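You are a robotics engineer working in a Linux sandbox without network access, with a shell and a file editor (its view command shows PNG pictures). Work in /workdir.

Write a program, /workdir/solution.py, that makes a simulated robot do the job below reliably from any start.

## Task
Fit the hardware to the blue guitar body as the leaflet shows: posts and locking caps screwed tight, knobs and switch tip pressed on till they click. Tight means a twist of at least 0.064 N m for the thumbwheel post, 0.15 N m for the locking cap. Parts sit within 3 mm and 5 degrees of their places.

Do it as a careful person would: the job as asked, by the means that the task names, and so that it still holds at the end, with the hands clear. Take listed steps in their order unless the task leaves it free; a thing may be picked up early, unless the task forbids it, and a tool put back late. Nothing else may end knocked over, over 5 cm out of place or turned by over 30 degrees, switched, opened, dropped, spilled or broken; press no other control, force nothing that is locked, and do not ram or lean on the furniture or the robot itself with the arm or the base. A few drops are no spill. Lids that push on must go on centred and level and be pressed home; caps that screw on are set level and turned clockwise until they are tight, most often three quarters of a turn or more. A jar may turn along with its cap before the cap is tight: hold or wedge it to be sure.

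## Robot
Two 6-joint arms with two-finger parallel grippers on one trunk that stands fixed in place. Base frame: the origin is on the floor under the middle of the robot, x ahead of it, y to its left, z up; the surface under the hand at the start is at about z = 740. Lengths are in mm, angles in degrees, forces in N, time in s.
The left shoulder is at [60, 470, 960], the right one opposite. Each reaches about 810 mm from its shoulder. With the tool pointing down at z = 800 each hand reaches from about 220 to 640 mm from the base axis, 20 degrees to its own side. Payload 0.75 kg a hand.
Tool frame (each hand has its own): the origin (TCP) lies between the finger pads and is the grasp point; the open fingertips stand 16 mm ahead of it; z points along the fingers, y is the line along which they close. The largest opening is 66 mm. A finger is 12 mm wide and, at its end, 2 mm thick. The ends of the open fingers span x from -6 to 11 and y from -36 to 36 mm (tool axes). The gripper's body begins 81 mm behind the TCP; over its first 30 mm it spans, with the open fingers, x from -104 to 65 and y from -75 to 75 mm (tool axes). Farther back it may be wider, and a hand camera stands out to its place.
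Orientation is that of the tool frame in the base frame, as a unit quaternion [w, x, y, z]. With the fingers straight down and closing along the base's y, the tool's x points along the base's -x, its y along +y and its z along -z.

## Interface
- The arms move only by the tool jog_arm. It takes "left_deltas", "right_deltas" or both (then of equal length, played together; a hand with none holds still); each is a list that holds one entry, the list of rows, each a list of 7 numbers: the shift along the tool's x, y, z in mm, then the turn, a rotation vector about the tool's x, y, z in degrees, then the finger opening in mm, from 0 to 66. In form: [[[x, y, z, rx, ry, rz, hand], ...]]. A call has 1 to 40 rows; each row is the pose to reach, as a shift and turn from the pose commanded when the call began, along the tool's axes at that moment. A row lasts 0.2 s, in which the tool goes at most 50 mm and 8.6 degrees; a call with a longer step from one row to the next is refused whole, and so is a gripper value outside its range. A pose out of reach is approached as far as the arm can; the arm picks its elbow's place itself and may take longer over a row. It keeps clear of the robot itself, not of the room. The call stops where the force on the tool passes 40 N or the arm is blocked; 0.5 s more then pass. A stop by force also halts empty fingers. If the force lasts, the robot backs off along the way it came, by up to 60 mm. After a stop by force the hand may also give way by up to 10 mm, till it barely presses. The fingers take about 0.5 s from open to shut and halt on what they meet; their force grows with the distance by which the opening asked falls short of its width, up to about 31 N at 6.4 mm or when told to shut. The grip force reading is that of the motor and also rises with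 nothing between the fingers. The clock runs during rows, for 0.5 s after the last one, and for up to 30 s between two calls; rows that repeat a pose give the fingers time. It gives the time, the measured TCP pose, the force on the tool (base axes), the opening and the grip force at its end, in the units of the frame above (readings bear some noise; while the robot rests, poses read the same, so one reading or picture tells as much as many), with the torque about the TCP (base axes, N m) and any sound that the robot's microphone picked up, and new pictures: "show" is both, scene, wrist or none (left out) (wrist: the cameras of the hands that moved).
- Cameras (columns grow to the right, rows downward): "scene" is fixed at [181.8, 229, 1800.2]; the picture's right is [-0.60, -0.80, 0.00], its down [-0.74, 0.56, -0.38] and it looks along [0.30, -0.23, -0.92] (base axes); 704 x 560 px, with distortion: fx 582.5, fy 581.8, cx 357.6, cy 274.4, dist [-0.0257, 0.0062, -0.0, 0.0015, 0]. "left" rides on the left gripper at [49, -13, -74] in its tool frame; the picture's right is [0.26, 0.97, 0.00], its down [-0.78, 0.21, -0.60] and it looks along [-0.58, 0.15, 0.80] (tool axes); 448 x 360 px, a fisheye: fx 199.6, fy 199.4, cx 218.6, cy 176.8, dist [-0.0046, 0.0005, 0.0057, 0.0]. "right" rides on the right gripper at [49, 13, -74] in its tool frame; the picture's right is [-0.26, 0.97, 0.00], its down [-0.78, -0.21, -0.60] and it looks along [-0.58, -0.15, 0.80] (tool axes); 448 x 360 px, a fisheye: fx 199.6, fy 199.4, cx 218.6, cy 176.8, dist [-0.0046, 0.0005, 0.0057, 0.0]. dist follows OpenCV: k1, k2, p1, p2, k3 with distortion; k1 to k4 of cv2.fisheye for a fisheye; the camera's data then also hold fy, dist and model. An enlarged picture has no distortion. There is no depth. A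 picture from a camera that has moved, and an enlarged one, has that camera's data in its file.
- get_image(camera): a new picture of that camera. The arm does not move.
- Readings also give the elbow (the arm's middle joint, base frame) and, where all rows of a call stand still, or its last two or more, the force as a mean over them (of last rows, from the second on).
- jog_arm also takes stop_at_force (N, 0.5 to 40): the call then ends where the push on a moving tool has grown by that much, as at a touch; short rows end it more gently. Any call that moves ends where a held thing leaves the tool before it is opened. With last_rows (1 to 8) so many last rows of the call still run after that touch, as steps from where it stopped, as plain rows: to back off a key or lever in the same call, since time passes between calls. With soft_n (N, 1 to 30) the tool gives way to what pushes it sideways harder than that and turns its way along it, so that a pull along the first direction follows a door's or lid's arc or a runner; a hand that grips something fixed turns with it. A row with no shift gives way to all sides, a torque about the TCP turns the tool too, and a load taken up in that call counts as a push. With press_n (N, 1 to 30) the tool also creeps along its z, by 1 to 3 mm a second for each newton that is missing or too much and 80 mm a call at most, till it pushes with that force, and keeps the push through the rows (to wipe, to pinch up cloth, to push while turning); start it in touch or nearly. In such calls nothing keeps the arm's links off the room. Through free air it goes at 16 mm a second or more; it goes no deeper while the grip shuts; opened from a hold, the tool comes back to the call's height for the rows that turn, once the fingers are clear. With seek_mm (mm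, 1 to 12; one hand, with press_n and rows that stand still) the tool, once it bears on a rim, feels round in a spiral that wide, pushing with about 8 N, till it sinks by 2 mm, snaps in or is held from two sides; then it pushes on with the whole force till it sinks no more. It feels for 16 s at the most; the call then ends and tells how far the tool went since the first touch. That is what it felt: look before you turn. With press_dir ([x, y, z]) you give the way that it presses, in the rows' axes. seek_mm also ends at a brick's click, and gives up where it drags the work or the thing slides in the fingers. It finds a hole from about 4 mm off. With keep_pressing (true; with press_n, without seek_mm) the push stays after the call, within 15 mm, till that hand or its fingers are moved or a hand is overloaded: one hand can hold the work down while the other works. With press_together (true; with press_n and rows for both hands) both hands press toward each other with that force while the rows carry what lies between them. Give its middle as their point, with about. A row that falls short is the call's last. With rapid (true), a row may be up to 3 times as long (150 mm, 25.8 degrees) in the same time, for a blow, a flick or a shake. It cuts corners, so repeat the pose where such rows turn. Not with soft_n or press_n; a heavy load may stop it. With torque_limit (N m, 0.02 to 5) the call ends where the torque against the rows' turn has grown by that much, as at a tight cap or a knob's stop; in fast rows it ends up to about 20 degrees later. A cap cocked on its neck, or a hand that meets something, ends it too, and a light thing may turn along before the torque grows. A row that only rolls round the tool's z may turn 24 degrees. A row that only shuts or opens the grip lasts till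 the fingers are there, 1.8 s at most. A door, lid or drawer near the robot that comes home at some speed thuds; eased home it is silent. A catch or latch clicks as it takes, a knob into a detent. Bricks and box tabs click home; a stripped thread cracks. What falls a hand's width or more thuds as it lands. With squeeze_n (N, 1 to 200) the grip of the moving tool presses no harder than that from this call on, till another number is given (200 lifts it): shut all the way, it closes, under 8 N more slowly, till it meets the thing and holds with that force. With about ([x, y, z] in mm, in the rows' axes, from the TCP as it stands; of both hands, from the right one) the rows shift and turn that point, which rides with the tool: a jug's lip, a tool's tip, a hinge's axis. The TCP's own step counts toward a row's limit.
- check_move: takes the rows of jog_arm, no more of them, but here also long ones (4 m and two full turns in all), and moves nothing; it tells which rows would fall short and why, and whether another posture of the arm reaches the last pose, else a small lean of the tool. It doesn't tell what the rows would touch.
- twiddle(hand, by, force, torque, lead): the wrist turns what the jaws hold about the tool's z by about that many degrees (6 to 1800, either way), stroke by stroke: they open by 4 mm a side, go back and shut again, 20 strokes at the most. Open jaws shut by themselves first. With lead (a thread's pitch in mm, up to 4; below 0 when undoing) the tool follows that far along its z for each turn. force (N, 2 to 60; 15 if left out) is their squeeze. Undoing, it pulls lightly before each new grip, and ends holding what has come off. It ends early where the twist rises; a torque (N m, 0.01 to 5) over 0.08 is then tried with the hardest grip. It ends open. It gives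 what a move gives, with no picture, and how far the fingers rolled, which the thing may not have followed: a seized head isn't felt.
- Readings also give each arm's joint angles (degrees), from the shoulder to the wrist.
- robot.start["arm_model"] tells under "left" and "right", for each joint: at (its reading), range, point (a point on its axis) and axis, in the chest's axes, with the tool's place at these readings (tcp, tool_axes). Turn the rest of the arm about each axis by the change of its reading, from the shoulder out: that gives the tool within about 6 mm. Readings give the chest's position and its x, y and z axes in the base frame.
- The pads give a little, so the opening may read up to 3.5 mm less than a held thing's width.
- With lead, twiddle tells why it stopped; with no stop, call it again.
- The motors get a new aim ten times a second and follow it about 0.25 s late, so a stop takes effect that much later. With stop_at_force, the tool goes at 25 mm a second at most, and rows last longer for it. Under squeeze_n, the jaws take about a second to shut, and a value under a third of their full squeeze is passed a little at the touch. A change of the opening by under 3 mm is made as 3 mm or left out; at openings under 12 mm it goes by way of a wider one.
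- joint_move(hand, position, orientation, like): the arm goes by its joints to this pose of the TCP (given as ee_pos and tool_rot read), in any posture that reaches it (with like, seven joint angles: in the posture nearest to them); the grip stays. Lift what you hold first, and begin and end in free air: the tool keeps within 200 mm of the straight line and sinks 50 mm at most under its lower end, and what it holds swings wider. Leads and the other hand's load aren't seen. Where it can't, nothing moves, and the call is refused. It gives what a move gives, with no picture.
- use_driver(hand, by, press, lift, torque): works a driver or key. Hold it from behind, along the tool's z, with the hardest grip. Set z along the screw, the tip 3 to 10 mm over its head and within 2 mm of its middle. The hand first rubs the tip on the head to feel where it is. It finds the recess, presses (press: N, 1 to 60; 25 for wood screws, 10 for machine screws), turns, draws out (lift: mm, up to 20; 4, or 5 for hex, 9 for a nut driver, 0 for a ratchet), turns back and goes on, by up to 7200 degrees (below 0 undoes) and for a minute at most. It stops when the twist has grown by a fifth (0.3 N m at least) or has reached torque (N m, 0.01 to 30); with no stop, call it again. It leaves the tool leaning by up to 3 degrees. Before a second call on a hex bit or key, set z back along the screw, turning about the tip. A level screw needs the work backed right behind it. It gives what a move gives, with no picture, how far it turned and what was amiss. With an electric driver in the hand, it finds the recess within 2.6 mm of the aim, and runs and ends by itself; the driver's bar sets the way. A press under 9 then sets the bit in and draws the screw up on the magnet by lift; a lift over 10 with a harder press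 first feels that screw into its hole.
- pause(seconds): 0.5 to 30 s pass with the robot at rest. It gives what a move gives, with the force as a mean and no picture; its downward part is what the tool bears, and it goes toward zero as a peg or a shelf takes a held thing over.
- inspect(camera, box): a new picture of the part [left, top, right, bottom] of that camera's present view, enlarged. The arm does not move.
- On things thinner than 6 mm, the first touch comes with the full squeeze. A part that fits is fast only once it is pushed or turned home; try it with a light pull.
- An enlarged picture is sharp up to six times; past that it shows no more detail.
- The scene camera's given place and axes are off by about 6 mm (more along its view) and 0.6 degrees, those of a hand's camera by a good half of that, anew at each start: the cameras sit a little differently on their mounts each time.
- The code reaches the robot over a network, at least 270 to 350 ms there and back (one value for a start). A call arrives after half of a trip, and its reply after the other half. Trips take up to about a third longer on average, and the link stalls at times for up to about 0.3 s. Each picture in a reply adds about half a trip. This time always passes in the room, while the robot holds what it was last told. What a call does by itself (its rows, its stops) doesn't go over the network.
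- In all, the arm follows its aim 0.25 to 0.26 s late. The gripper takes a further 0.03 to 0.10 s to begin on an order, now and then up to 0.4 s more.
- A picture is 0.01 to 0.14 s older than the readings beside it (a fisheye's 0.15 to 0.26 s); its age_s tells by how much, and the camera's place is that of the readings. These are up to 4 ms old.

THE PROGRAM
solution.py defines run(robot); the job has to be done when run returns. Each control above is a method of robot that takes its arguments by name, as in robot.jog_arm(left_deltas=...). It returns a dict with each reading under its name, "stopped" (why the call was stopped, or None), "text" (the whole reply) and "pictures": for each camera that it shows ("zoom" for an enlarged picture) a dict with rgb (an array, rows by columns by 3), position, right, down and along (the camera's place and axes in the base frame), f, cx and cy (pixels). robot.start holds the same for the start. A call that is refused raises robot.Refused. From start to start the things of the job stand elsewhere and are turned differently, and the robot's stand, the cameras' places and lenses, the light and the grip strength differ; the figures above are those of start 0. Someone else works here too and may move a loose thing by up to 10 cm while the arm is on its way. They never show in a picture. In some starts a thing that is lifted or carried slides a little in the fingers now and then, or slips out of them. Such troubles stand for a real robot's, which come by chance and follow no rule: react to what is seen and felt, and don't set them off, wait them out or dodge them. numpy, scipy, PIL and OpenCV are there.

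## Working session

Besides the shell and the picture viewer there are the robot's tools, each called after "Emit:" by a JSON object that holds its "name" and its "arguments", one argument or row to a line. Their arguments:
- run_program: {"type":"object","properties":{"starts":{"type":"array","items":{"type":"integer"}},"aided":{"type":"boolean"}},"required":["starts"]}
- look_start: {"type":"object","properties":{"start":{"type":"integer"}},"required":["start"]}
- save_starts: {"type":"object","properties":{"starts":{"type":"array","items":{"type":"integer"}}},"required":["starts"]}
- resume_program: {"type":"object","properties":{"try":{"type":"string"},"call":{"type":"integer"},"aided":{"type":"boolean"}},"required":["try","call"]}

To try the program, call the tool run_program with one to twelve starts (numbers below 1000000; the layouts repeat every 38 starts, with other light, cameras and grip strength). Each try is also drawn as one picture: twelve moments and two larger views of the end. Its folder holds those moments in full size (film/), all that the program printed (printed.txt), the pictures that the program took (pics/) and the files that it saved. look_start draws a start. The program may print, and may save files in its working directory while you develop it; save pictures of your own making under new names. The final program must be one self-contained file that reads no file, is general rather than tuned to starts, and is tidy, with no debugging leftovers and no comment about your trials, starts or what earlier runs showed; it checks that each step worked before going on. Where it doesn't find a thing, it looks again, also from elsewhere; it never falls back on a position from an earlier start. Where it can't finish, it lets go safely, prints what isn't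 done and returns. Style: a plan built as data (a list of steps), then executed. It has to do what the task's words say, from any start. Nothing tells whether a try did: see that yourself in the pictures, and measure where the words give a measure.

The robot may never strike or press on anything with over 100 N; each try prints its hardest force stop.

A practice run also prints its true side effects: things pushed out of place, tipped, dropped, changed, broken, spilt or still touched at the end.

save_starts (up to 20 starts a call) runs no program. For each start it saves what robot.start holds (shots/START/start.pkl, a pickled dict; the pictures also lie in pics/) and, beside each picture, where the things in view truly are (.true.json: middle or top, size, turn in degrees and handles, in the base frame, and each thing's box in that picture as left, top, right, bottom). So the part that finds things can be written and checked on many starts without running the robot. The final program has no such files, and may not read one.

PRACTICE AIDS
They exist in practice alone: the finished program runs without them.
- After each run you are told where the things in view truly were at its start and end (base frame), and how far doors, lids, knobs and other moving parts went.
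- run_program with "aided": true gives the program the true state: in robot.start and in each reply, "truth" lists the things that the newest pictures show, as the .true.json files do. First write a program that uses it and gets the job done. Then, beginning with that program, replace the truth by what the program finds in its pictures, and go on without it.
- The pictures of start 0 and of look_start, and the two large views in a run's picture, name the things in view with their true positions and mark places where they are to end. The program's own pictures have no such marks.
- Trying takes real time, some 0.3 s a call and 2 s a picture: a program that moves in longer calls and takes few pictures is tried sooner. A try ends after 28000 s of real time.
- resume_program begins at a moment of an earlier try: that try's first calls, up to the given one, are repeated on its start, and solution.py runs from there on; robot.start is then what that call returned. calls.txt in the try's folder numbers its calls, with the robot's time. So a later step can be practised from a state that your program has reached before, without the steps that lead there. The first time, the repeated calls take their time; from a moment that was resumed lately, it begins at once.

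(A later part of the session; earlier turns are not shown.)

```bash
cd /workdir; cat sh.py; python3 sh.py 016_start49 935 938 945 1071 1073 1208 1210 1217; cat s/j_look.py
```

```text
"""sh.py RUN call call ... : show pictures of calls"""
from d import *
def pics_of(run):
    C=[l.split() for l in open(f'/workdir/runs/{run}/calls.txt')]
    Z_=sorted(glob.glob(f'/workdir/runs/{run}/pics/*_zoom.png'),key=lambda f:int(f.split('/')[-1].split('_')[0]))
    return dict(zip([int(c[0]) for c in C if c[3]=='inspect'],Z_))
if __name__=='__main__':
    P=pics_of(sys.argv[1]); ims=[]; want=[]
    for a in sys.argv[2:]: want+=[n for n in P if int(a.split('-')[0])<=n<=int(a.split('-')[-1])]
    for n in want:
        im=cv2.resize(np.array(Image.open(P[n]).convert('RGB')),(300,300),interpolation=cv2.INTER_AREA); cv2.putText(im,str(n),(3,14),0,.5,(255,255,0),1); ims.append(im)
    save('a',tile(ims,min(5,len(ims)))); print(len(ims))
8


# ------------------------------------------------------------------- looking

SIGHT = unit((-0.15, 0, 1))        # a line of sight that passes the fingers, in the tool's frame
STANCES = np.array([pointing(heading, lean) for heading in range(0, 360, 15) for lean in range(-42, 60, 10)])
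CALIBRATION_POSES = [(60, 150, 0, 0), (70, 95, 80, 10), (20, 110, 150, -25), (90, 135, -75, 15), (30, 95, -140, -30),
                     (150, 110, 0, 35), (120, 185, 0, -20), (10, 85, 20, 40)]     # back, up, heading, lean
SURVEY_POINTS = [(x, y) for y in (335, -345) for x in (-115, 25, 165)]
INNER_POINTS = [(0, 110), (0, -100), (-150, 0), (170, 0), (-130, 170), (170, 170), (-130, -180), (170, -180)]
OUTER_POINTS = [(x, side * y) for side in (1, -1) for x, y in ((280, 230), (280, 410), (90, 490), (-100, 490))]
HUNTING_GROUNDS = SURVEY_POINTS + INNER_POINTS + OUTER_POINTS
NOOKS = np.array([(0, 0, 12), (0, -88, 12), (0, 70, 12), (0, -157, -10)], float)      # where a survey sees too little


class Lookout:
    """Moves the hands about the bench and looks at it."""

    def __init__(self, robot):
        self.bench, self.hands = Bench(), [Hand(robot, side) for side in SIDES]
        self.bench.platform = 190 + self.hands[0].model.shoulder[0, 3] - 60
        self.out, self.looks = list(self.hands), []

    def idle(self):
        return [hand for hand in self.hands if hand not in self.out]

    def park(self, hand):
        self.out.remove(hand)
        self.carry(hand, hand.model.shoulder @ Hand.HOME)

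    def travel(self, hand, tool, **options):
        """Take a hand to a pose. The other hand withdraws first."""
        for other in [other for other in self.out if other is not hand]:
            self.park(other)
        self.out = [hand]
        self.carry(hand, tool, **options)

    def carry(self, hand, tool, **options):
        """Move a hand over the bench; after a stop, higher and more slowly. It opens only where there is room."""
        if options.get('opening', 0) > hand.opening:
            room = self.bench.obstacles().headroom(hand.tool, options['opening'])
            if room < 3:
                hand.move(*hand.line_to(lifted(hand.tool, min(6 - room, 40))), speed=0.6)
        for speed, margin in ((1, 12), (0.5, 30), (0.3, 60)):
            if hand.move(*self.way(hand, tool, max(hand.width, options.get('opening', 0)), margin), speed=speed, **options):
                return
        raise Trouble(f'the {hand.side} arm is held up on its way')

    def way(self, hand, tool, opening, margin):
        """Joint waypoints on the lowest level at which the gripper and its load pass over everything."""
        obstacles, start, goal = self.bench.obstacles(), hand.tool, hand.within_reach(tool)
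        load = apply(hand.hold.seat, hand.hold.kind.shape.points[::12]) if hand.hold else np.zeros((0, 3))
        for level in np.r_[-100, np.arange(-20, 260, 20)]:
            ends = [hand.within_reach(raised(end, max(level - end[2, 3], 0))) for end in (start, tool)]
            between = np.linspace(*ends, int(abs(ends[1] - ends[0]).max() / 1.5) + 2) + hand.model.bend(goal)
            tools = hand.model.shoulder @ np.array([forward(joints) for joints in between])
            away = np.min([norm(tools[:, :2, 3] - end[:2, 3], axis=1) + 60 * norm(tools[:, :3, :2] - end[:3, :2], axis=(1, 2))
                           for end in (start, tool)], axis=0) > 6
            if (obstacles.headroom(tools[away], opening, load) > margin).all():
                break
        return [joints for joints, end in zip(ends, (start, tool)) if level > end[2, 3]] + [goal]

    def prepare(self):
        """Calibrate both hands, find the leaflet and take stock of the parts."""
        left, right = self.hands
        views = self.calibrate(right)
        left.model.errors[left.model.SHIFT] = right.model.errors[right.model.SHIFT]
        views += self.calibrate(left)
        self.bench.platform = 130 + left.model.shoulder[0, 3]
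        leaflet, score = find_leaflet(views)
        if score > 0.6:
            self.bench.leaflet, self.bench.leaflet_width = leaflet, 1
        for point in SURVEY_POINTS:
            self.survey(point)

    def calibrate(self, hand):
        """Learn where the hand truly is from pictures of the body and of its own fingers."""
        model, views = hand.model, []
        for back, height, heading, lean in CALIBRATION_POSES:
            outward = unit(-model.shoulder[:3, 3] * [1, 1, 0])
            tool = pose(Z * height - outward * back, pointing(bearing(outward) - heading * SIDES[hand.side], lean))
            joints = hand.within_reach(tool)
            if (joints < JOINT_RANGE[0]).any() or (joints > JOINT_RANGE[1]).any():
                continue
            self.travel(hand, tool, show='wrist', opening=66)
            view, place = hand.view_of(hand.reply['pictures'][hand.side], []), np.eye(4)
            if len(views) < 3:
                view.use(blueness(view.rgb) * 100)
                place = fit([view], BODY, find_body(view)[0], [30, 30, 10, 5, 5, 5], 30).pose
                view.use(view.rgb)
            found = fit([view], BODY, place, [30, 30, 10, 5, 5, 5], 8)
            if found.score > 0.45 and found.seen > 25:
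                model.note(view.joints, inverse(view.camera) @ found.pose, model.weigh(found, view.eye, model.PLAY))
                model.solve()
                views.append(view)
        if len(views) < 5:
            raise Trouble(f'the {hand.side} camera does not find the guitar body')
        self.find_fingers(hand)
        for view in views:
            view.camera, view.screens = model.camera(view.joints), [(gripper_shape(66), model.tool(view.joints), 3)]
        hand.light = light_in(views)
        for view in views:
            view.light = hand.light
        return views

    def find_fingers(self, hand):
        hand.grip(24)
        view = hand.zoom(apply(hand.tool, ball(PINCH - 8 * Z, 24)), detail=10)
        view.camera, view.screens = hand.model.mount, []
        spread = np.diag([0.1, 0.1, 0.6, 0.15, 0.15, 0.4]) ** 2
        spread[:3, :3] += hand.model.covariance[hand.model.MOUNT, hand.model.MOUNT][:3, :3]
        found = fit([view], fingertips(hand.width), np.eye(4), 4 * spread, 20)
        if found.score > 0.4:
            play = np.r_[0.1, 0.1, 0.6, 0.3, 0.3, 0.5]
            hand.model.note(None, inverse(view.camera) @ found.pose, hand.model.weigh(found, view.eye, play))
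            hand.model.solve()

    def look_at(self, point, distance, slant):
        """Bring a hand to where it sees a point, from another direction than in earlier looks."""
        obstacles, choices, sights = self.bench.obstacles(), [], STANCES @ SIGHT
        stale = sum(4 * ramp(norm(sights - sight, axis=1), 0.7, 0.2) for at, sight in self.looks if norm(at - point) < 60)
        for hand, further in itertools.product(self.hands, (1, 1.3, 1.7)):
            tools, eyes = np.tile(np.eye(4), (len(STANCES), 1, 1)), point - distance * further * sights
            tools[:, :3, :3], tools[:, :3, 3] = STANCES, eyes - STANCES @ hand.model.mount[:3, 3]
            joints, costs = hand.model.strain(tools)
            costs += (abs(np.degrees(np.arccos(-sights[:, 2])) - slant) / 20 + 4 * (further - 1) + 2 * (hand not in self.out)
                      + np.nan_to_num(abs(joints - hand.joints)).max(axis=1) / 60 + 5 * ~obstacles.in_sight(eyes, point))
            costs = np.where(obstacles.headroom(tools, 66) > 12, costs + stale, np.inf)
            choices.append((costs.min(), len(choices), hand, tools[costs.argmin()]))
        cost, _, hand, tool = min(choices)
        if np.isinf(cost):
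            raise Trouble('no camera can get near')
        self.travel(hand, tool, opening=66)
        self.looks.append((point, tool[:3, :3] @ SIGHT))
        return hand

    def picture(self, hand, point, radius, kind=None):
        """A classified view of a point's surroundings from where the hand is, for all parts or for one kind."""
        view = hand.zoom(ball(point, radius), [(LEAFLET_SHAPE, self.bench.leaflet, 8)])
        if kind is None:
            classify(view, self.bench.solids())
        else:
            single_out(view, kind, self.bench.solids(lambda part: kind.shares_hue(part.kind)))
        return view

    def survey(self, point):
        """Look over the surroundings of a point, and take note of the parts that were not known. Gives the view."""
        point = np.array([*point[:2], GROUND.at(point)], float)
        hand = self.look_at(point, 250, 22)
        wide = self.picture(hand, point, 135)
        tried = [middle_of(part) for part in self.bench.loose if not part.kind.large]
        hide(wide, self.bench.solids(), 4)
        large = find_parts([wide], large=True)
        self.bench.note(large)
        for part in large:
            with contextlib.suppress(Trouble):
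                self.look_again(hand, part)
        while spots := [spot for pixel, size, _, whole in patches(wide) for spot in [wide.on_level(pixel, MAT + 5)]
                        if (whole or size < 30) and size < 60 and all(norm(spot - other) > 12 for other in tried)
                        and angle_between(wide.eye - spot, Z) < 50]:
            tried.append(spots[0])
            self.bench.note(find_parts([self.picture(hand, spots[0], 40), wide], large=False))
        return wide

    def look_again(self, hand, part):
        """Bring what is known of a loose part up to date. Gives it as it lies now, and the view.

        The better it was seen before, the better another pose has to match to take its place.
        """
        kind, middle = part.kind, middle_of(part)
        self.bench.forget(part)
        view = self.picture(hand, middle, kind.radius + 18, kind if part.studied else None)
        if part.studied:
            found = fit([view], kind.shape, part.pose, [1.5, 1.5, 1, 2, 2, 3], reach_for(kind, part.pose, view))
            best = rated(kind, found, [view])._replace(studied=True)
        else:
            same = refine(kind, part.pose, [view])
            other = best_of(search(rival, [view], view.project(middle), 10) for rival in KINDS if kind.resembles(rival))
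            best = other if other.score > max(same.score, (same.score + part.score) / 2) + 0.06 else same
        seen = best.score > (0.3 if part.studied else 0.45)
        self.bench.note([best] * int(seen))
        if not seen or best.kind is not kind:
            raise Trouble('it is not where it was')
        return best, view

    def study(self, kind, point, reach):
        """Look closely, from two sides, for a part in any pose; it may lie on or against something.

        Takes note of the best match of that kind or of one like it, and gives it if it is good.
        """
        hand = self.look_at(point, 125 + 1.5 * kind.radius, 10)
        first = self.picture(hand, point, kind.radius + reach, kind)
        guesses = loose_guesses(kind, first, point, reach)
        if not guesses or guesses[0].score < 0.35:
            return None
        point = middle_of(guesses[0])
        views = [first, self.picture(self.look_at(point, 125 + 1.5 * kind.radius, 35), point, kind.radius + 25, kind)]
        own = triangulated(guesses, views)
        others = [triangulated(loose_guesses(rival, first, middle_of(own), 8), views) for rival in kind.rivals()]
        best = best_of([own, *filter(None, others)])
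        if best.score < 0.47:
            return None
        self.bench.note([best])
        return best

    def suspects(self, kind, view, point, trusted):
        """What may yet be a part of a kind around a surveyed point: weak matches, rivals under a trusted score, and nooks."""
        weak = [match_patch(kind, [view], *patch[:3]) for patch in patches(view)]
        weak = sorted([part for part in weak if part.score > 0.3], key=lambda part: -part.score)[:2]
        doubtful = [part for part in self.bench.loose if part.kind in kind.rivals() and part.score < trusted]
        nooks = [Found(kind, pose(nook - kind.middle), 0) for nook in NOOKS]
        return weak + [part for part in doubtful + nooks if norm(middle_of(part)[:2] - point[:2]) < 105]

    def hunt(self, kind, points, afresh=False):
        """Look around one point after another until one more part of a kind is known, and studied.

        afresh: whether to forget first what was thought to lie there.
        """
        known, tried = self.bench.of_kind(kind), []
        for point in np.array(points, float):
            self.bench.loose = [part for part in self.bench.loose if not afresh or norm(middle_of(part)[:2] - point[:2]) > 70]
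            with contextlib.suppress(Trouble):
                view = self.survey(point)
                new = [part for part in self.bench.of_kind(kind) if not any(part is other for other in known)]
                for suspect in new + [part for part in self.suspects(kind, view, point, 1 if afresh else 0.62)
                                      if all(norm(middle_of(part) - other) > 12 for other in tried)]:
                    tried.append(middle_of(suspect))
                    self.bench.forget(suspect)
                    if not self.study(kind, tried[-1], 22 if suspect.score else 50):
                        self.bench.note([suspect] * int(suspect.score > 0.55 or suspect.kind is not kind))
                    if len(self.bench.of_kind(kind)) > len(known):
                        return
```

View /workdir/pics/a.png

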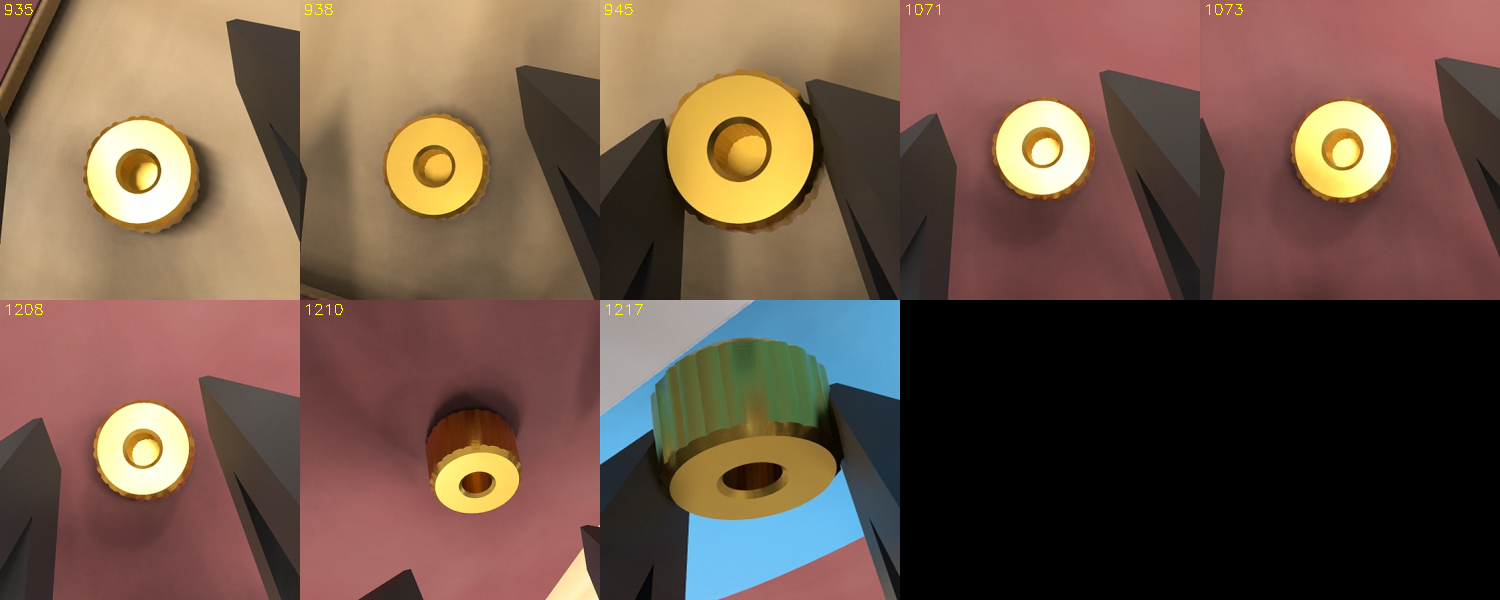

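```bash
cd /workdir; cat s/e_find.py; cat s/d_view.py
```

```text
# ------------------------------------------------------------- finding parts

# A part as it was seen. mated: whether it is on its place. studied: whether it was seen from two sides.
Found = namedtuple('Found', 'kind pose score mated studied', defaults=[False, False])
UNSEEN = 0.35       # what a hidden pixel counts for as any colour


def middle_of(part):
    return apply(part.pose, part.kind.middle)


def best_of(matches, default=None):
    return max(matches, key=lambda match: match.score, default=default)


def outline_in(view, points):
    """The outline of a convex solid in a picture, cut off behind the camera."""
    points = points[(points - view.eye) @ view.camera[:3, 2] > 5]
    return cv2.convexHull(np.clip(view.project(points), -1e4, 1e4).astype(np.int32)) if len(points) else None


def classify(view, known=()):
    """Give a view its colour classes, and mark the pixels where a loose part could show."""
    view.classes = colour_classes(view.rgb, view.light)
    pixels = np.mgrid[:view.size[1]:4, :view.size[0]:4][::-1].reshape(2, -1).T + 1.5
    points = view.on_level(pixels, TABLE)
    free = (abs(points[:, :2] - TABLE_TOP[:, :2].mean(axis=0)) < np.ptp(TABLE_TOP[:, :2], axis=0) / 2).all(axis=1)
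    free[free] = view.shows(points[free], -5)
    on_body = np.array([BODY_AREA.at(view.on_level(pixels, z)) == 0 for z in np.linspace(MAT, 0, 6)])
    top = view.on_level(pixels, 0)
    free &= ~on_body.any(axis=0)
    free[on_body[-1]] = view.shows(top[on_body[-1]], -5) & (BODY_FACE.at(top[on_body[-1]]) == 0)
    view.free = cv2.resize(free.reshape(view.size[::-1] // 4).astype(np.uint8), tuple(view.size), interpolation=0)
    hide(view, known)


def single_out(view, kind, known):
    """Give a view its colour classes with only one kind's colours counting as a part's, wherever they show."""
    view.classes = colour_classes(view.rgb, view.light)
    view.classes[..., PART] = view.classes[..., kind.colours].max(axis=2)
    view.free = np.ones(view.size[::-1], np.uint8)
    hide(view, [apply(place, solid) for shape, place, _ in view.screens for solid in shape.solids] + known)


def hide(view, solids, margin=2):
    """Mark the pixels that known solids explain."""
    for points in solids:
        outline = outline_in(view, points)
        if outline is not None:
            cv2.fillConvexPoly(view.free, outline, 0)
            cv2.polylines(view.free, [outline], True, 0, int(2 * margin * scale_at(view, points.mean(axis=0))) + 1)


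def scale_at(view, point):
    """Pixels to the millimetre."""
    sight = point - view.eye
    return view.focal[0] / (norm(sight) if view.fisheye else max(sight @ view.camera[:3, 2], norm(sight) / 3))


class Window:
    """A square of a view's colour classes around a point, as seen face on."""

    def __init__(self, view, centre, half, cell):
        self.eye, self.centre, self.cell, self.half = view.eye, centre, cell, int(half / cell) + 1
        self.ahead = unit(centre - view.eye)
        right = unit(np.cross(self.ahead, view.camera[:3, 1]))
        self.axes = np.array([right, np.cross(self.ahead, right)])
        where = view.project(self.points(self.half)).astype(np.float32)
        blur = max(cell * scale_at(view, centre) / 2, 0.3)
        free = cv2.remap(view.free.astype(np.float32), where, None, cv2.INTER_LINEAR)
        self.classes = [cv2.remap(cv2.GaussianBlur(layer, (0, 0), blur), where, None, cv2.INTER_LINEAR) * free
                        + UNSEEN * (1 - free) for layer in cv2.split(view.classes)]

    def points(self, half):
        return self.centre + np.mgrid[-half:half + 1, -half:half + 1][::-1].transpose(1, 2, 0) * self.cell @ self.axes

    def scores(self, kind, place, half):
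        """For each shift of a part, how well its colours show on it and no part shows around it.

        Where chrome mirrors the bench it looks like the bench, so it hardly counts there.
        """
        rays = unit(self.points(half) - self.eye)
        pieces, normals = kind.screen.cast(apply(inverse(place), self.eye), rays.reshape(-1, 3) @ place[:3, :3])
        normals = normals.reshape(rays.shape) @ place[:3, :3].T
        mirrored = rays[..., 2] - 2 * (rays * normals).sum(axis=2) * normals[..., 2] < 0.1
        paint = np.take([*kind.colours, -1], pieces).reshape(mirrored.shape)
        paint[(paint == -1) & (cv2.dilate((paint != -1).astype(np.uint8), np.ones((5, 5))) > 0)] = PART
        masks = {colour: (paint == colour) * np.where(mirrored & (colour == CHROME), 0.015, 1) for colour in (*kind.colours, PART)}
        areas = {colour: mask.sum() + 0.2 for colour, mask in masks.items()}
        total = sum(np.sqrt(areas[colour]) for colour in set(kind.colours))
        return sum(cv2.matchTemplate(self.classes[colour], masks[colour].astype(np.float32), cv2.TM_CCORR)
                   / (-area if colour == PART else np.sqrt(area) * total) for colour, area in areas.items())

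    def best(self, kind, place, half):
        """The best score of a part, and its pose for that, shifted on the level."""
        _, score, _, cells = cv2.minMaxLoc(self.scores(kind, place, half))
        shift = (np.array(cells) + half - self.half) * self.cell @ self.axes
        return score, pose(shift - self.ahead * shift[2] / self.ahead[2]) @ place


def colour_score(kind, place, view):
    """How well a view's colours bear out a part at this pose, from 0 to 1."""
    window = Window(view, apply(place, kind.middle), 1.2 * kind.radius, kind.radius / 24)
    return window.scores(kind, place, window.half)[0, 0]


def rated(kind, found, views, doubt=0):
    """A fitted part, scored by both its edges and its colours."""
    colours = np.mean([colour_score(kind, found.pose, view) for view in views])
    return Found(kind, found.pose, (found.score + colours) / 2 - doubt)


def reach_for(kind, place, view):
    """How many pixels off the edges of a roughly placed part may be."""
    return np.clip(0.15 * kind.radius * scale_at(view, place[:3, 3]), 3, 12)


def levels_under(kind, place):
    """The lowest and highest ground near a part, and the ground under its middle."""
    heights = GROUND.at(apply(place, kind.shape.points * [1.05, 1.05, 1]) + SCATTER[:, None])
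    return heights.min(), heights.max(), GROUND.at(apply(place, kind.middle))


def guesses(kind, view, pixel, reach):
    """The resting poses near a line of sight whose silhouettes match the colours best."""
    level = next((z for z in (0, MAT) if GROUND.at(view.on_level(pixel, z + kind.middle[2])) >= z), TABLE)
    centre = view.on_level(pixel, level + kind.middle[2])
    cell = kind.radius / (24 if kind.large else 14)
    half = int(kind.radius / cell) + 4
    window = Window(view, centre, (half + 1) * cell + reach, cell)
    results = []
    for rest in kind.rests:
        best = [window.best(kind, kind.resting(rest, heading, centre, level), half)
                for heading in kind.headings(rest, 6 if kind.large else 15)]
        results += [this for last, this, following in zip(best[-1:] + best, best, best[1:] + best[:1])
                    if this[0] >= max(last[0], following[0])]
    results.sort(key=lambda result: -result[0])
    return [place for score, place in results[:4] if score > max(0.2, results[0][0] - 0.25)]


def slid(place, view, rise):
    """A pose moved along the line of sight until it is higher by the rise."""
    sight = place[:3, 3] - view.eye
    return pose(sight * rise / sight[2]) @ place


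def rise_to_rest(kind, place, ground=GROUND):
    """How far a part has to rise so that it just touches the ground."""
    points = apply(place, kind.shape.points)
    return (ground.at(points) - points[:, 2]).max()


def tipped(kind, place):
    """The poses in which a part may lie that has tipped over a step near it."""
    middle, ring = apply(place, kind.middle), circle(kind.radius, 0)
    downhill = -unit(GROUND.at(middle + ring) @ ring)
    angles = [min(range(0, 50, 3), key=lambda angle: rise_to_rest(kind, moved_about(place, middle, np.r_[
        downhill * shift, np.cross(Z, downhill) * angle]))) for shift in (0, 4)]
    angles = {angles[0], angles[1] if abs(angles[1] - angles[0]) > 9 else angles[0]} - {0}
    return [moved_about(place, middle, np.r_[0, 0, 0, np.cross(Z, downhill) * angle]) for angle in angles]


def refine(kind, guess, views):
    """The part as it lies near a guessed resting pose: squarely on one level, or tipped at a step."""
    def result(found, level):
        points = apply(found.pose, kind.shape.points)
        sunk = (GROUND_CORE.at(points) > points[:, 2] + 4).any()
        return rated(kind, found, views, 0.02 * (not level) + 0.1 * sunk)

    reach = reach_for(kind, guess, views[0])
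    low, high, under = levels_under(kind, guess)
    results = []
    for level in {low, high, under}:
        start = slid(guess, views[0], level - apply(guess, kind.corners)[:, 2].min())
        if level in levels_under(kind, start):
            found = fit(views, kind.shape, start, [4, 4, 0.3, 0.3, 0.3, 10], reach)
            results.append(result(found, len(set(levels_under(kind, found.pose))) == 1 or lies_flat(kind, found.pose)))
    for start in tipped(kind, guess) if high > low else []:
        for spread in ([4, 4, 2, 8, 8, 10], [2, 2, 1, 4, 4, 5]):
            rise = np.clip(rise_to_rest(kind, start), *np.array([low, high]) - apply(start, kind.corners)[:, 2].min())
            start = (found := fit(views, kind.shape, slid(start, views[0], rise), spread, reach)).pose
        results.append(result(found, False))
    return best_of(results, Found(kind, guess, 0))


def lies_flat(kind, place):
    """Whether a part that overhangs a step is borne by the level under its middle."""
    level = apply(place, kind.corners)[:, 2].min()
    return (abs(GROUND.at(apply(place, kind.middle) + 2 * SCATTER) - level) < 1).all() and \
        levels_under(kind, place)[1] < level + 1


def search(kind, views, pixel, reach):
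    """The best match for a kind of part that rests on the ground around a pixel of the first view."""
    results = []
    for guess in guesses(kind, views[0], pixel, reach):
        others = [view for view in views[1:] if view.shows(apply(guess, kind.corners[::4])).mean() > 0.8]
        results.append(refine(kind, guess, views[:1] + others))
    return best_of(results, Found(kind, np.eye(4), 0))


def loose_guesses(kind, view, point, reach):
    """The best matches for a kind of part in any pose around a point, at a distance that is yet uncertain."""
    window, places = Window(view, point, 1.36 * kind.radius + reach, kind.radius / 14), []
    matches = sorted((window.best(kind, pose(point, rotation) @ pose(-kind.middle), 18) for rotation in kind.turns()),
                     key=lambda match: -match[0] - 0.03 * match[1][2, 2])
    for score, place in matches[:80]:
        if score > 0.25 and len(places) < 14 and all(
                norm(change_to(nearest_alike(kind, place, other), other) / np.repeat([kind.radius / 2, 30], 3)) > 1
                for other in places):
            places.append(place)
    results = []
    for place in places:
        for stretch in (2, 1):
            found = fit([view], kind.shape, place, [4, 4, kind.radius / 8, 12, 12, 12], stretch * reach_for(kind, place, view))
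            place = found.pose
        results.append(rated(kind, found, [view]))
    return sorted(results, key=lambda found: -found.score)[:5]


def borne_out(kind, start, views):
    """A part fitted to views from different sides, and scored by how well each of them shows it."""
    place = fit(views, kind.shape, start, [3, 3, 3, 8, 8, 8], reach_for(kind, start, views[0])).pose
    singles = [fit([view], kind.shape, place, [1, 1, 1, 2, 2, 2], 2 * scale_at(view, place[:3, 3])) for view in views]
    scores = [rated(kind, single, [view]).score for single, view in zip(singles, views)]
    doubt = (0.04 if kind.large else 0.02) * (1 - place[2, 2]) + 0.2 * (rise_to_rest(kind, place, GROUND_CORE) > 18)
    return Found(kind, place, (min(scores) + np.mean(scores)) / 2 - doubt, studied=True)


def cross_checked(guess, first, second):
    """A guess from one view, at the distance at which another view bears it out."""
    kind, middle = guess.kind, middle_of(guess)
    _, other = Window(second, middle, 1.36 * kind.radius + 18, kind.radius / 14).best(kind, guess.pose, 18)
    sights = np.array([middle - first.eye, second.eye - apply(other, kind.middle)]).T
    distance = np.linalg.lstsq(sights, second.eye - first.eye, rcond=None)[0][0]
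    return borne_out(kind, pose(sights[:, 0] * (distance - 1)) @ guess.pose, [first, second])


def polished(found, views):
    """The best match near another. Rows of like features, and ends that look alike, make for false ones."""
    kind = found.kind
    steps = np.diag([kind.radius / 5, kind.radius / 8, kind.radius / 8, 14, 14, 10])
    changes = [*steps, *-steps, np.r_[0, 0, 0, 180 * X], np.r_[0, 0, 0, 90 * X], np.r_[0, 0, 0, -90 * X]]
    for _ in range(4):
        last, found = found, best_of([found] + [
            borne_out(kind, found.pose @ moved_about(np.eye(4), kind.middle, change), views) for change in changes])
        if found.score < last.score + 0.01:
            break
    return found


def triangulated(guesses, views):
    """The best match in two views that comes of guesses from the first; None if there are no guesses."""
    checked = sorted((cross_checked(guess, *views) for guess in guesses), key=lambda found: -found.score)
    return best_of(polished(found, views) for found in checked[:2])


def patches(view):
    """The unexplained coloured patches of a view: their middle pixels, sizes, main colours and wholeness."""
    strong = ((view.classes[..., PART] > 0.55) & (view.free > 0)).astype(np.uint8)
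    count, labels, boxes, _ = cv2.connectedComponentsWithStats(cv2.morphologyEx(strong, cv2.MORPH_CLOSE, np.ones((5, 5))))
    cut = set(labels[cv2.erode(view.free, np.ones((5, 5)), borderValue=0) == 0])
    for label in range(1, count):
        left, top, width, height, area = boxes[label]
        pixel = np.array([left + width / 2, top + height / 2])
        scale = scale_at(view, view.on_level(pixel, MAT))
        if area > max(14 * scale ** 2, 10):
            yield pixel, max(width, height) / scale, view.classes[labels == label].mean(axis=0), label not in cut


def match_patch(kind, views, pixel, size, colours):
    """The best match for a kind of part in a patch, if that is large enough and has its colour."""
    if size < 0.7 * kind.radius or colours[list(kind.colours)].max() < 0.4 * colours[PART]:
        return Found(kind, np.eye(4), 0)
    return search(kind, views, pixel, max(size - kind.radius, kind.radius) / 2)


def find_parts(views, large):
    """The large or the small parts that explain the first view's patches. They are then marked as explained."""
    view, parts = views[0], []
    for pixel, size, colours, whole in sorted(patches(view), key=lambda patch: -patch[1]):
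        for _ in range(3):
            best = best_of(match_patch(kind, views, pixel, size, colours) for kind in KINDS if kind.large == large)
            if best.score < 0.45:
                break
            points = apply(best.pose, best.kind.shape.points)
            if view.shows(points).mean() < (0.6 if large and best.score > 0.6 else 0.85) or \
                    view.sample(view.free, points).mean() < 0.5:
                break
            parts.append(best)
            for other in views:
                hide(other, [apply(best.pose, piece) for piece in best.kind.pieces])
            if size < 2.6 * best.kind.radius:
                break
    return parts

# -------------------------------------------------------------------- vision

Fit = namedtuple('Fit', 'pose score information seen')
Edges = namedtuple('Edges', 'points pixels normals slopes weights outward')
Light = namedtuple('Light', 'tint level', defaults=[0, 125])      # how a camera shows the mat: blue against red, and red


def shrunk(picture, factor):
    """An enlarged picture at a coarser scale."""
    size = 4 * round(len(picture['rgb']) * min(factor, 1) / 4)
    factor = size / len(picture['rgb'])
    return {**picture, 'rgb': cv2.resize(picture['rgb'], (size, size), interpolation=cv2.INTER_AREA), 'f': picture['f'] * factor,
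            'cx': (picture['cx'] + 0.5) * factor - 0.5, 'cy': (picture['cy'] + 0.5) * factor - 0.5}


class View:
    """A picture, the pose of its camera, and the shapes that stand in the way."""

    def __init__(self, picture, camera, screens=(), light=Light()):
        self.rgb, self.camera, self.screens, self.light = picture['rgb'], camera, list(screens), light
        self.focal = np.array([picture['f'], picture.get('fy', picture['f'])])
        self.centre = np.array([picture['cx'], picture['cy']])
        self.fisheye = picture.get('model') == 'fisheye'
        self.bend = np.r_[picture['dist'][::-1], 1] if self.fisheye else None
        self.size = np.array(self.rgb.shape[1::-1])
        self.use(self.rgb)

    def use(self, image):
        """Take the edges from this image."""
        image = cv2.GaussianBlur(np.atleast_3d(image).astype(np.float32), (0, 0), 0.8)
        self.slope = [cv2.Sobel(image, cv2.CV_32F, *axis, scale=1 / 8) for axis in ((1, 0), (0, 1))]
        self.grain = 1.5 + 3 * np.median(norm(np.dstack(self.slope), axis=2))

    @property
    def eye(self):
        return self.camera[:3, 3]

    def project(self, points):
        local = apply(inverse(self.camera), points)
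        side, ahead = local[..., :2], local[..., 2:]
        if self.fisheye:
            angle = np.arctan2(norm(side, axis=-1, keepdims=True), ahead)
            return unit(side) * angle * np.polyval(self.bend, angle ** 2) * self.focal + self.centre
        return side / np.maximum(ahead, 1e-3) * self.focal + self.centre

    def rays(self, pixels):
        side = (np.asarray(pixels, float) - self.centre) / self.focal
        ahead = np.ones_like(side[..., :1])
        if self.fisheye:
            angle = spread = norm(side, axis=-1, keepdims=True)
            for _ in range(4):
                angle = spread / np.polyval(self.bend, angle ** 2)
            side, ahead = unit(side) * np.sin(angle), np.cos(angle)
        return unit(np.concatenate([side, ahead], axis=-1)) @ self.camera[:3, :3].T

    def on_level(self, pixels, z):
        rays = self.rays(pixels)
        return self.eye + rays * (z - self.eye[2]) / np.minimum(rays[..., 2:], -1e-3)

    def sample(self, image, points):
        """The values of an image of this view at the points."""
        columns, rows = np.clip(self.project(points) + 0.5, 0, self.size - 1).astype(int).T
        return image[rows, columns]

    def shows(self, points, border=3):
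        """Which of the points lie in the picture with nothing in front of them."""
        pixels = self.project(points)
        shown = ((pixels > border) & (pixels < self.size - 1 - border)).all(axis=1)
        if self.fisheye:
            shown &= norm(pixels - self.centre, axis=1) < 1.05 * self.focal[0]
        for shape, place, margin in self.screens:
            back = inverse(place)
            shown[shown] = ~shape.hides(apply(back, points[shown]), apply(back, self.eye), margin)
        return shown

    def edges_of(self, shape, place):
        """Where the shape's edges would lie in the picture, and how they move with it."""
        seen, silhouette = shape.visible_edges(apply(inverse(place), self.eye))
        points = apply(place, shape.points[seen])
        shown = self.shows(points)
        seen, points = seen[shown], points[shown]
        pixels, *shifted = self.project(points + 0.01 * np.eye(4, 3, -1)[:, None])
        rates = np.stack(shifted - pixels, axis=-1) / 0.01
        steps = np.einsum('nij,nj->ni', rates, shape.steps[seen] @ place[:3, :3].T)
        normals = unit(steps[:, ::-1] * [1, -1])
        slopes = np.einsum('ni,nij->nj', normals, rates)
        outward = np.sign((slopes * ((shape.left + shape.right)[seen] @ place[:3, :3].T)).sum(axis=1))
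        return Edges(points, pixels, normals, slopes, np.minimum(norm(steps, axis=1) / 4, 1),
                     outward * silhouette[shown])

    def edges_near(self, edges, reach):
        """The offsets and strengths of the picture's edges across each expected one."""
        offsets = np.arange(-np.ceil(reach) - 1, np.ceil(reach) + 2)
        where = (edges.pixels[:, None] + offsets[:, None] * edges.normals[:, None]).astype(np.float32)
        dx, dy = (np.atleast_3d(cv2.remap(slope, where, None, cv2.INTER_LINEAR)) for slope in self.slope)
        nx, ny = edges.normals.T[:, :, None, None]
        across, along = norm(dx * nx + dy * ny, axis=2), norm(dx * ny - dy * nx, axis=2)
        before, here, after = across[:, :-2], across[:, 1:-1], across[:, 2:]
        peak = (here > before) & (here >= after)
        clean = (np.maximum(here - along[:, 1:-1], 0) / self.grain) ** 2
        shift = 0.5 * (before - after) / np.minimum(before - 2 * here + after, -1e-6)
        return offsets[1:-1] + shift * peak, peak * clean / (1 + clean)


def fit(views, shape, start, spread, reach, expected=None):
    """The pose near the start at which the shape's edges match the pictures best.

    spread: the standard deviations (or covariance) of the pose about the expected one.
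    reach: how many pixels off the edges may be at the start.
    """
    expected = start if expected is None else expected
    prior = np.diag([*np.ones(6), 1 / 0.4, shape.radius / 0.3]) ** 2     # also unknown: the blur's width, the exact size
    prior[:6, :6] = np.linalg.inv(np.diag(np.square(spread)) if np.ndim(spread) == 1 else spread)
    place, looks = start, np.zeros(2)
    while True:
        reach = max(reach, 3)
        sampled = [(view, view.edges_of(shape, place)) for view in views]
        sampled = [(edges, *view.edges_near(edges, reach)) for view, edges in sampled if len(edges.points)]
        if not sampled:
            return Fit(place, 0.0, np.zeros((6, 6)), 0.0)
        edges = Edges(*map(np.concatenate, zip(*[sample[0] for sample in sampled])))
        offsets, strengths = (np.vstack([sample[k] for sample in sampled]) for k in (1, 2))
        rates = np.c_[edges.slopes, np.radians(np.cross(edges.points - place[:3, 3], edges.slopes)), edges.outward,
                      ((edges.points - apply(place, shape.points.mean(axis=0))) * edges.slopes).sum(axis=1)]
        pull = prior @ np.r_[change_to(expected, place), 0, 0]
        change = np.r_[np.zeros(6), looks]
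        for width in np.geomspace(reach / 2.2, reach / 4.5, 5):
            match = strengths * np.exp(-0.5 * ((offsets - (rates @ change)[:, None]) / width) ** 2)
            share = match / (match.sum(axis=1, keepdims=True) + 0.15) * edges.weights[:, None] / width ** 2
            information = rates.T @ (rates * share.sum(axis=1, keepdims=True))
            change = np.linalg.solve(information + prior, rates.T @ (share * offsets).sum(axis=1) + pull)
        place, looks = moved(place, change[:6]), change[6:]
        if reach == 3:
            break
        reach /= 1.7
    match = strengths * np.exp(-0.5 * (offsets - (rates @ change)[:, None]) ** 2)
    information = information[:6, :6] - information[:6, 6:] @ np.linalg.solve((information + prior)[6:, 6:], information[6:, :6])
    return Fit(place, np.average(match.max(axis=1), weights=edges.weights), information, edges.weights.sum())
```

```bash
cd /workdir; cat off.py; cat d.py; grep -H "locking cap.* t1[5-8][0-9] " runs/01[3456]_*/dev.txt | grep -v study | cut -c1-150 | head -60
```

```text
from d import *
exec(open('/workdir/exp/rec.py').read().split('def brief')[0].replace("np.set_printoptions","(lambda **k:0)"))
def brief(p): return '%s %s t%.0f h%.0f sc%.2f' % (p.kind.name, middle_of(p).round(1), angle_between(p.pose[:3, 2], Z), bearing(p.pose[:3, 0 if abs(p.pose[2, 2]) > .9 else 2]), p.score)
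def load(path):
    class U(pickle.Unpickler):
        def persistent_load(s,k): return None if k=='robot' else globals()[k]
        def find_class(s,m,n): return globals()[n.split('.')[0]] if 'run_path' in m or m in('prog','__main__') else super().find_class(m,n)
    f=U(open(path,'rb')).load()
    for h in f.hands: h.__dict__.setdefault('setbacks',[]); h.__dict__.setdefault('light',Light(h.__dict__.get('tint',0)))
    return f
def pics_of(run):
    C=[l.split() for l in open(f'/workdir/runs/{run}/calls.txt')]
    Z_=sorted(glob.glob(f'/workdir/runs/{run}/pics/*_zoom.png'),key=lambda f:int(f.split('/')[-1].split('_')[0]))
    return dict(zip([int(c[0]) for c in C if c[3]=='inspect'],Z_))
def pic(f): return {**json.load(open(f[:-3]+'json')),'rgb':np.array(Image.open(f).convert('RGB'))}
def stream(f):
    L=[]
    if os.path.exists(f):
        with open(f,'rb') as h:
            while True:
                try: L.append(pickle.load(h))
                except EOFError: break
    return L
class Run:
    def __init__(s,run):
        s.run=run; s.P=pics_of(run); s.S={r[0]:r for r in stream(f'/workdir/runs/{run}/seen.pkl')}; s.F=stream(f'/workdir/runs/{run}/fits.pkl')
    def view(s,n,known=None):
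        _,side,cam,tool,tint,w,o,scr,*size=s.S[n]; p=pic(s.P[n]); p=shrunk(p,size[0]/len(p['rgb'])) if size else p
        v=View(p,cam,[(old_gripper(w),tool,.5 if o<w else 2) if os.environ.get('OLD') else (gripper_shape(w+1.2),tool,float(os.environ.get('MARGIN',.4))) if o<w-2 else (gripper_shape(w),tool,1.5)]+[(eval(k),T,m) for k,T,m in scr if k],Light(*tint) if isinstance(tint,tuple) else Light(tint,getattr(s,'level',{}).get(side,125))); v.tool=tool; v.n=n; v.side=side; v.run=s.run
        if known is not None: classify(v,known)
        return v
def small(im,n=300): return cv2.resize(np.clip(im,0,255).astype(np.uint8),(n,n),interpolation=cv2.INTER_AREA)
def cls(v): return v.classes*255*(.4+.6*v.free[...,None])+30*v.free[...,None]
def label(im,t): cv2.putText(im,t,(3,14),0,.42,(0,0,0),3); cv2.putText(im,t,(3,14),0,.42,(255,255,255),1); return im
def coarser(v,p,finest=float(os.environ.get('FINE',4))):
    w=View(shrunk({'rgb':v.rgb,'f':v.focal[0],'cx':v.centre[0],'cy':v.centre[1]},finest/scale_at(v,p)),v.camera,v.screens,v.light); w.tool=v.tool; return w
def cls(v): return np.dstack([v.classes[...,0],np.maximum(v.classes[...,1],.5*v.classes[...,3]),v.classes[...,2]])*255*(.4+.6*v.free[...,None])+30*v.free[...,None]
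def old_gripper(opening):
    points = finger_points(opening).reshape(2, -1, 3)
    return Shape([*points, block(45, 90, -110, -75, (-10, 0))], spacing=50)
import sys,pickle,json,os,glob,time
from PIL import Image
for _f in sorted(glob.glob('/workdir/s/*.py')): exec(compile(open(_f).read(),_f,'exec'))
np.set_printoptions(precision=2,suppress=True,linewidth=200)
def save(name,im): Image.fromarray(np.clip(im,0,255).astype(np.uint8)).save('/workdir/pics/'+name+'.png')
def tile(ims,n):
    h=max(i.shape[0] for i in ims); w=max(i.shape[1] for i in ims)
    W=np.zeros((h*((len(ims)+n-1)//n),w*n,3),np.uint8)
    for k,i in enumerate(ims):
        if i.ndim==2: i=np.dstack([i]*3)
        W[k//n*h:k//n*h+i.shape[0],k%n*w:k%n*w+i.shape[1]]=np.clip(i,0,255)
    return W
def draw(v,items,text='',k=1,crop=None):
    im=cv2.resize(v.rgb,None,fx=k,fy=k,interpolation=cv2.INTER_CUBIC).copy()
    for i,(sh,T) in enumerate(items):
        e=v.edges_of(sh,T)
        for u in e.pixels: 
            a=np.round((u+.5)*k-.5).astype(int); im[a[1],a[0]]=[(0,255,0),(255,0,255),(0,255,255),(255,255,0)][i%4]
    if crop is not None:
        c,r=crop; c=np.clip((np.array(c)*k).astype(int),r,np.array(im.shape[1::-1])-r); im=im[c[1]-r:c[1]+r,c[0]-r:c[0]+r].copy()
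    cv2.putText(im,text,(3,14),0,.45,(0,0,0),3); cv2.putText(im,text,(3,14),0,.45,(255,255,255),1); return im
def ortho(v,z,x0,x1,y0,y1,s):
    A,B=np.meshgrid(np.arange(x1,x0,-s),np.arange(y1,y0,-s),indexing='ij')
    return cv2.remap(v.rgb,v.project(np.stack([A,B,np.full_like(A,z,float)],-1)).astype(np.float32),None,cv2.INTER_LINEAR)
OFF={0:(0,0),1:(50,0),2:(50,-100),3:(50,-100),4:(100,0),5:(50,0),6:(100,-150),7:(50,0),8:(0,-100),9:(50,-100),10:(50,-50),11:(50,0),12:(100,0),13:(0,-100),14:(0,0),15:(0,-50),16:(50,0),17:(50,-50),18:(0,0),19:(100,-50)}
from scipy.spatial import cKDTree
def tune(build,p0,sd,groups,reaches=(8,6,4,3,3,3),quiet=False):
    """groups: list of dict(views=[(view,key)], pose, cov, exp); build(p,key)->Shape"""
    p=np.array(p0,float); n=len(p); sd=np.broadcast_to(sd,n)
    for reach in reaches:
        keys={k for g in groups for v,k in g['views']}
        S={k:build(p,k) for k in keys}; SP={k:[build(p+.02*np.eye(n)[j],k) for j in range(n)] for k in keys}
        H=np.diag(1/sd**2); b=(p0-p)/sd**2; subs=[]; sc=[]
        for g in groups:
            T=g['pose']; Js=[];ws=[];rs=[]
            for v,k in g['views']:
                e=v.edges_of(S[k],T)
                if not len(e.points): continue
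                off,st=v.edges_near(e,reach); sg=reach/3.2; m=st*np.exp(-.5*(off/sg)**2); w=m.sum(1)/(m.sum(1)+.15)*e.weights/sg**2; r=(m*off).sum(1)/(m.sum(1)+1e-9)
                sc.append(np.average(m.max(1),weights=e.weights))
                J=np.zeros((len(r),n))
                for j in range(n):
                    e2=v.edges_of(SP[k][j],T); dd,i=cKDTree(np.c_[e2.points,abs(e2.normals)*3]).query(np.c_[e.points,abs(e.normals)*3])
                    J[:,j]=np.clip(((e2.pixels[i]-e.pixels)*e.normals).sum(1)/.02,-60,60)*(dd<3)*(abs((e2.normals[i]*e.normals).sum(1))>.98)
                    J[abs(J[:,j])>4*norm(e.slopes,axis=1),j]=0
                Js.append(np.c_[J,e.slopes,np.radians(np.cross(e.points-T[:3,3],e.slopes)),e.outward]); ws.append(w); rs.append(r)
            J=np.vstack(Js); w=np.concatenate(ws)/4; r=np.concatenate(rs)
            A=J.T@(J*w[:,None]); c=J.T@(w*r); P=np.eye(7)/.25**2; cov=np.array(g['cov'],float); P[:6,:6]=np.linalg.inv(np.diag(cov**2) if cov.ndim==1 else cov)
            A[n:,n:]+=P; c[n:]+=P@np.r_[change_to(g['exp'],T),0]
            H+=A[:n,:n]-A[:n,n:]@np.linalg.solve(A[n:,n:],A[n:,:n]); b+=c[:n]-A[:n,n:]@np.linalg.solve(A[n:,n:],c[n:]); subs.append((A,c))
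        x=np.linalg.solve(H,b); p+=x
        for g,(A,c) in zip(groups,subs):
            y=np.linalg.solve(A[n:,n:],c[n:]-A[n:,:n]@x); g['pose']=moved(g['pose'],y[:6]); g['bloom']=y[6]
    if not quiet: print('p',p,'\n  sd',np.sqrt(np.diag(np.linalg.inv(H))),'score',np.mean(sc).round(2))
    return p
runs/013_start11/dev.txt:[42 114]   found locking cap [  51.6 -464.3  -47.1] t180 h-178 sc0.77
runs/013_start11/dev.txt:[904 2186] plan locking cap [  51.6 -464.3  -47.1] t180 h-178 sc0.77 right via locking cap [ -82.  -230.   -33.9] t90 h-30 sc
runs/013_start11/dev.txt:[907 2196]   again locking cap [  49.7 -465.7  -47.1] t179 h-172 sc0.76 [-1.9  -1.44  0.  ]
runs/015_start20/dev.txt:[53 132]   found locking cap [ 188.2 -296.2  -47.1] t180 h-176 sc0.72
runs/015_start20/dev.txt:[920 1888] plan locking cap [ 188.2 -296.2  -47.1] t180 h-176 sc0.72 w 20.0 right via locking cap [ -74.  -222.   -33.9] t90 
runs/016_start49/dev.txt:[49 118]   found locking cap [  53.7 -465.1  -47.1] t180 h-173 sc0.77
runs/016_start49/dev.txt:[932 2109] plan locking cap [  53.7 -465.1  -47.1] t180 h-173 sc0.77 w 20.0 right via locking cap [ -82.  -238.   -33.9] t90 
```

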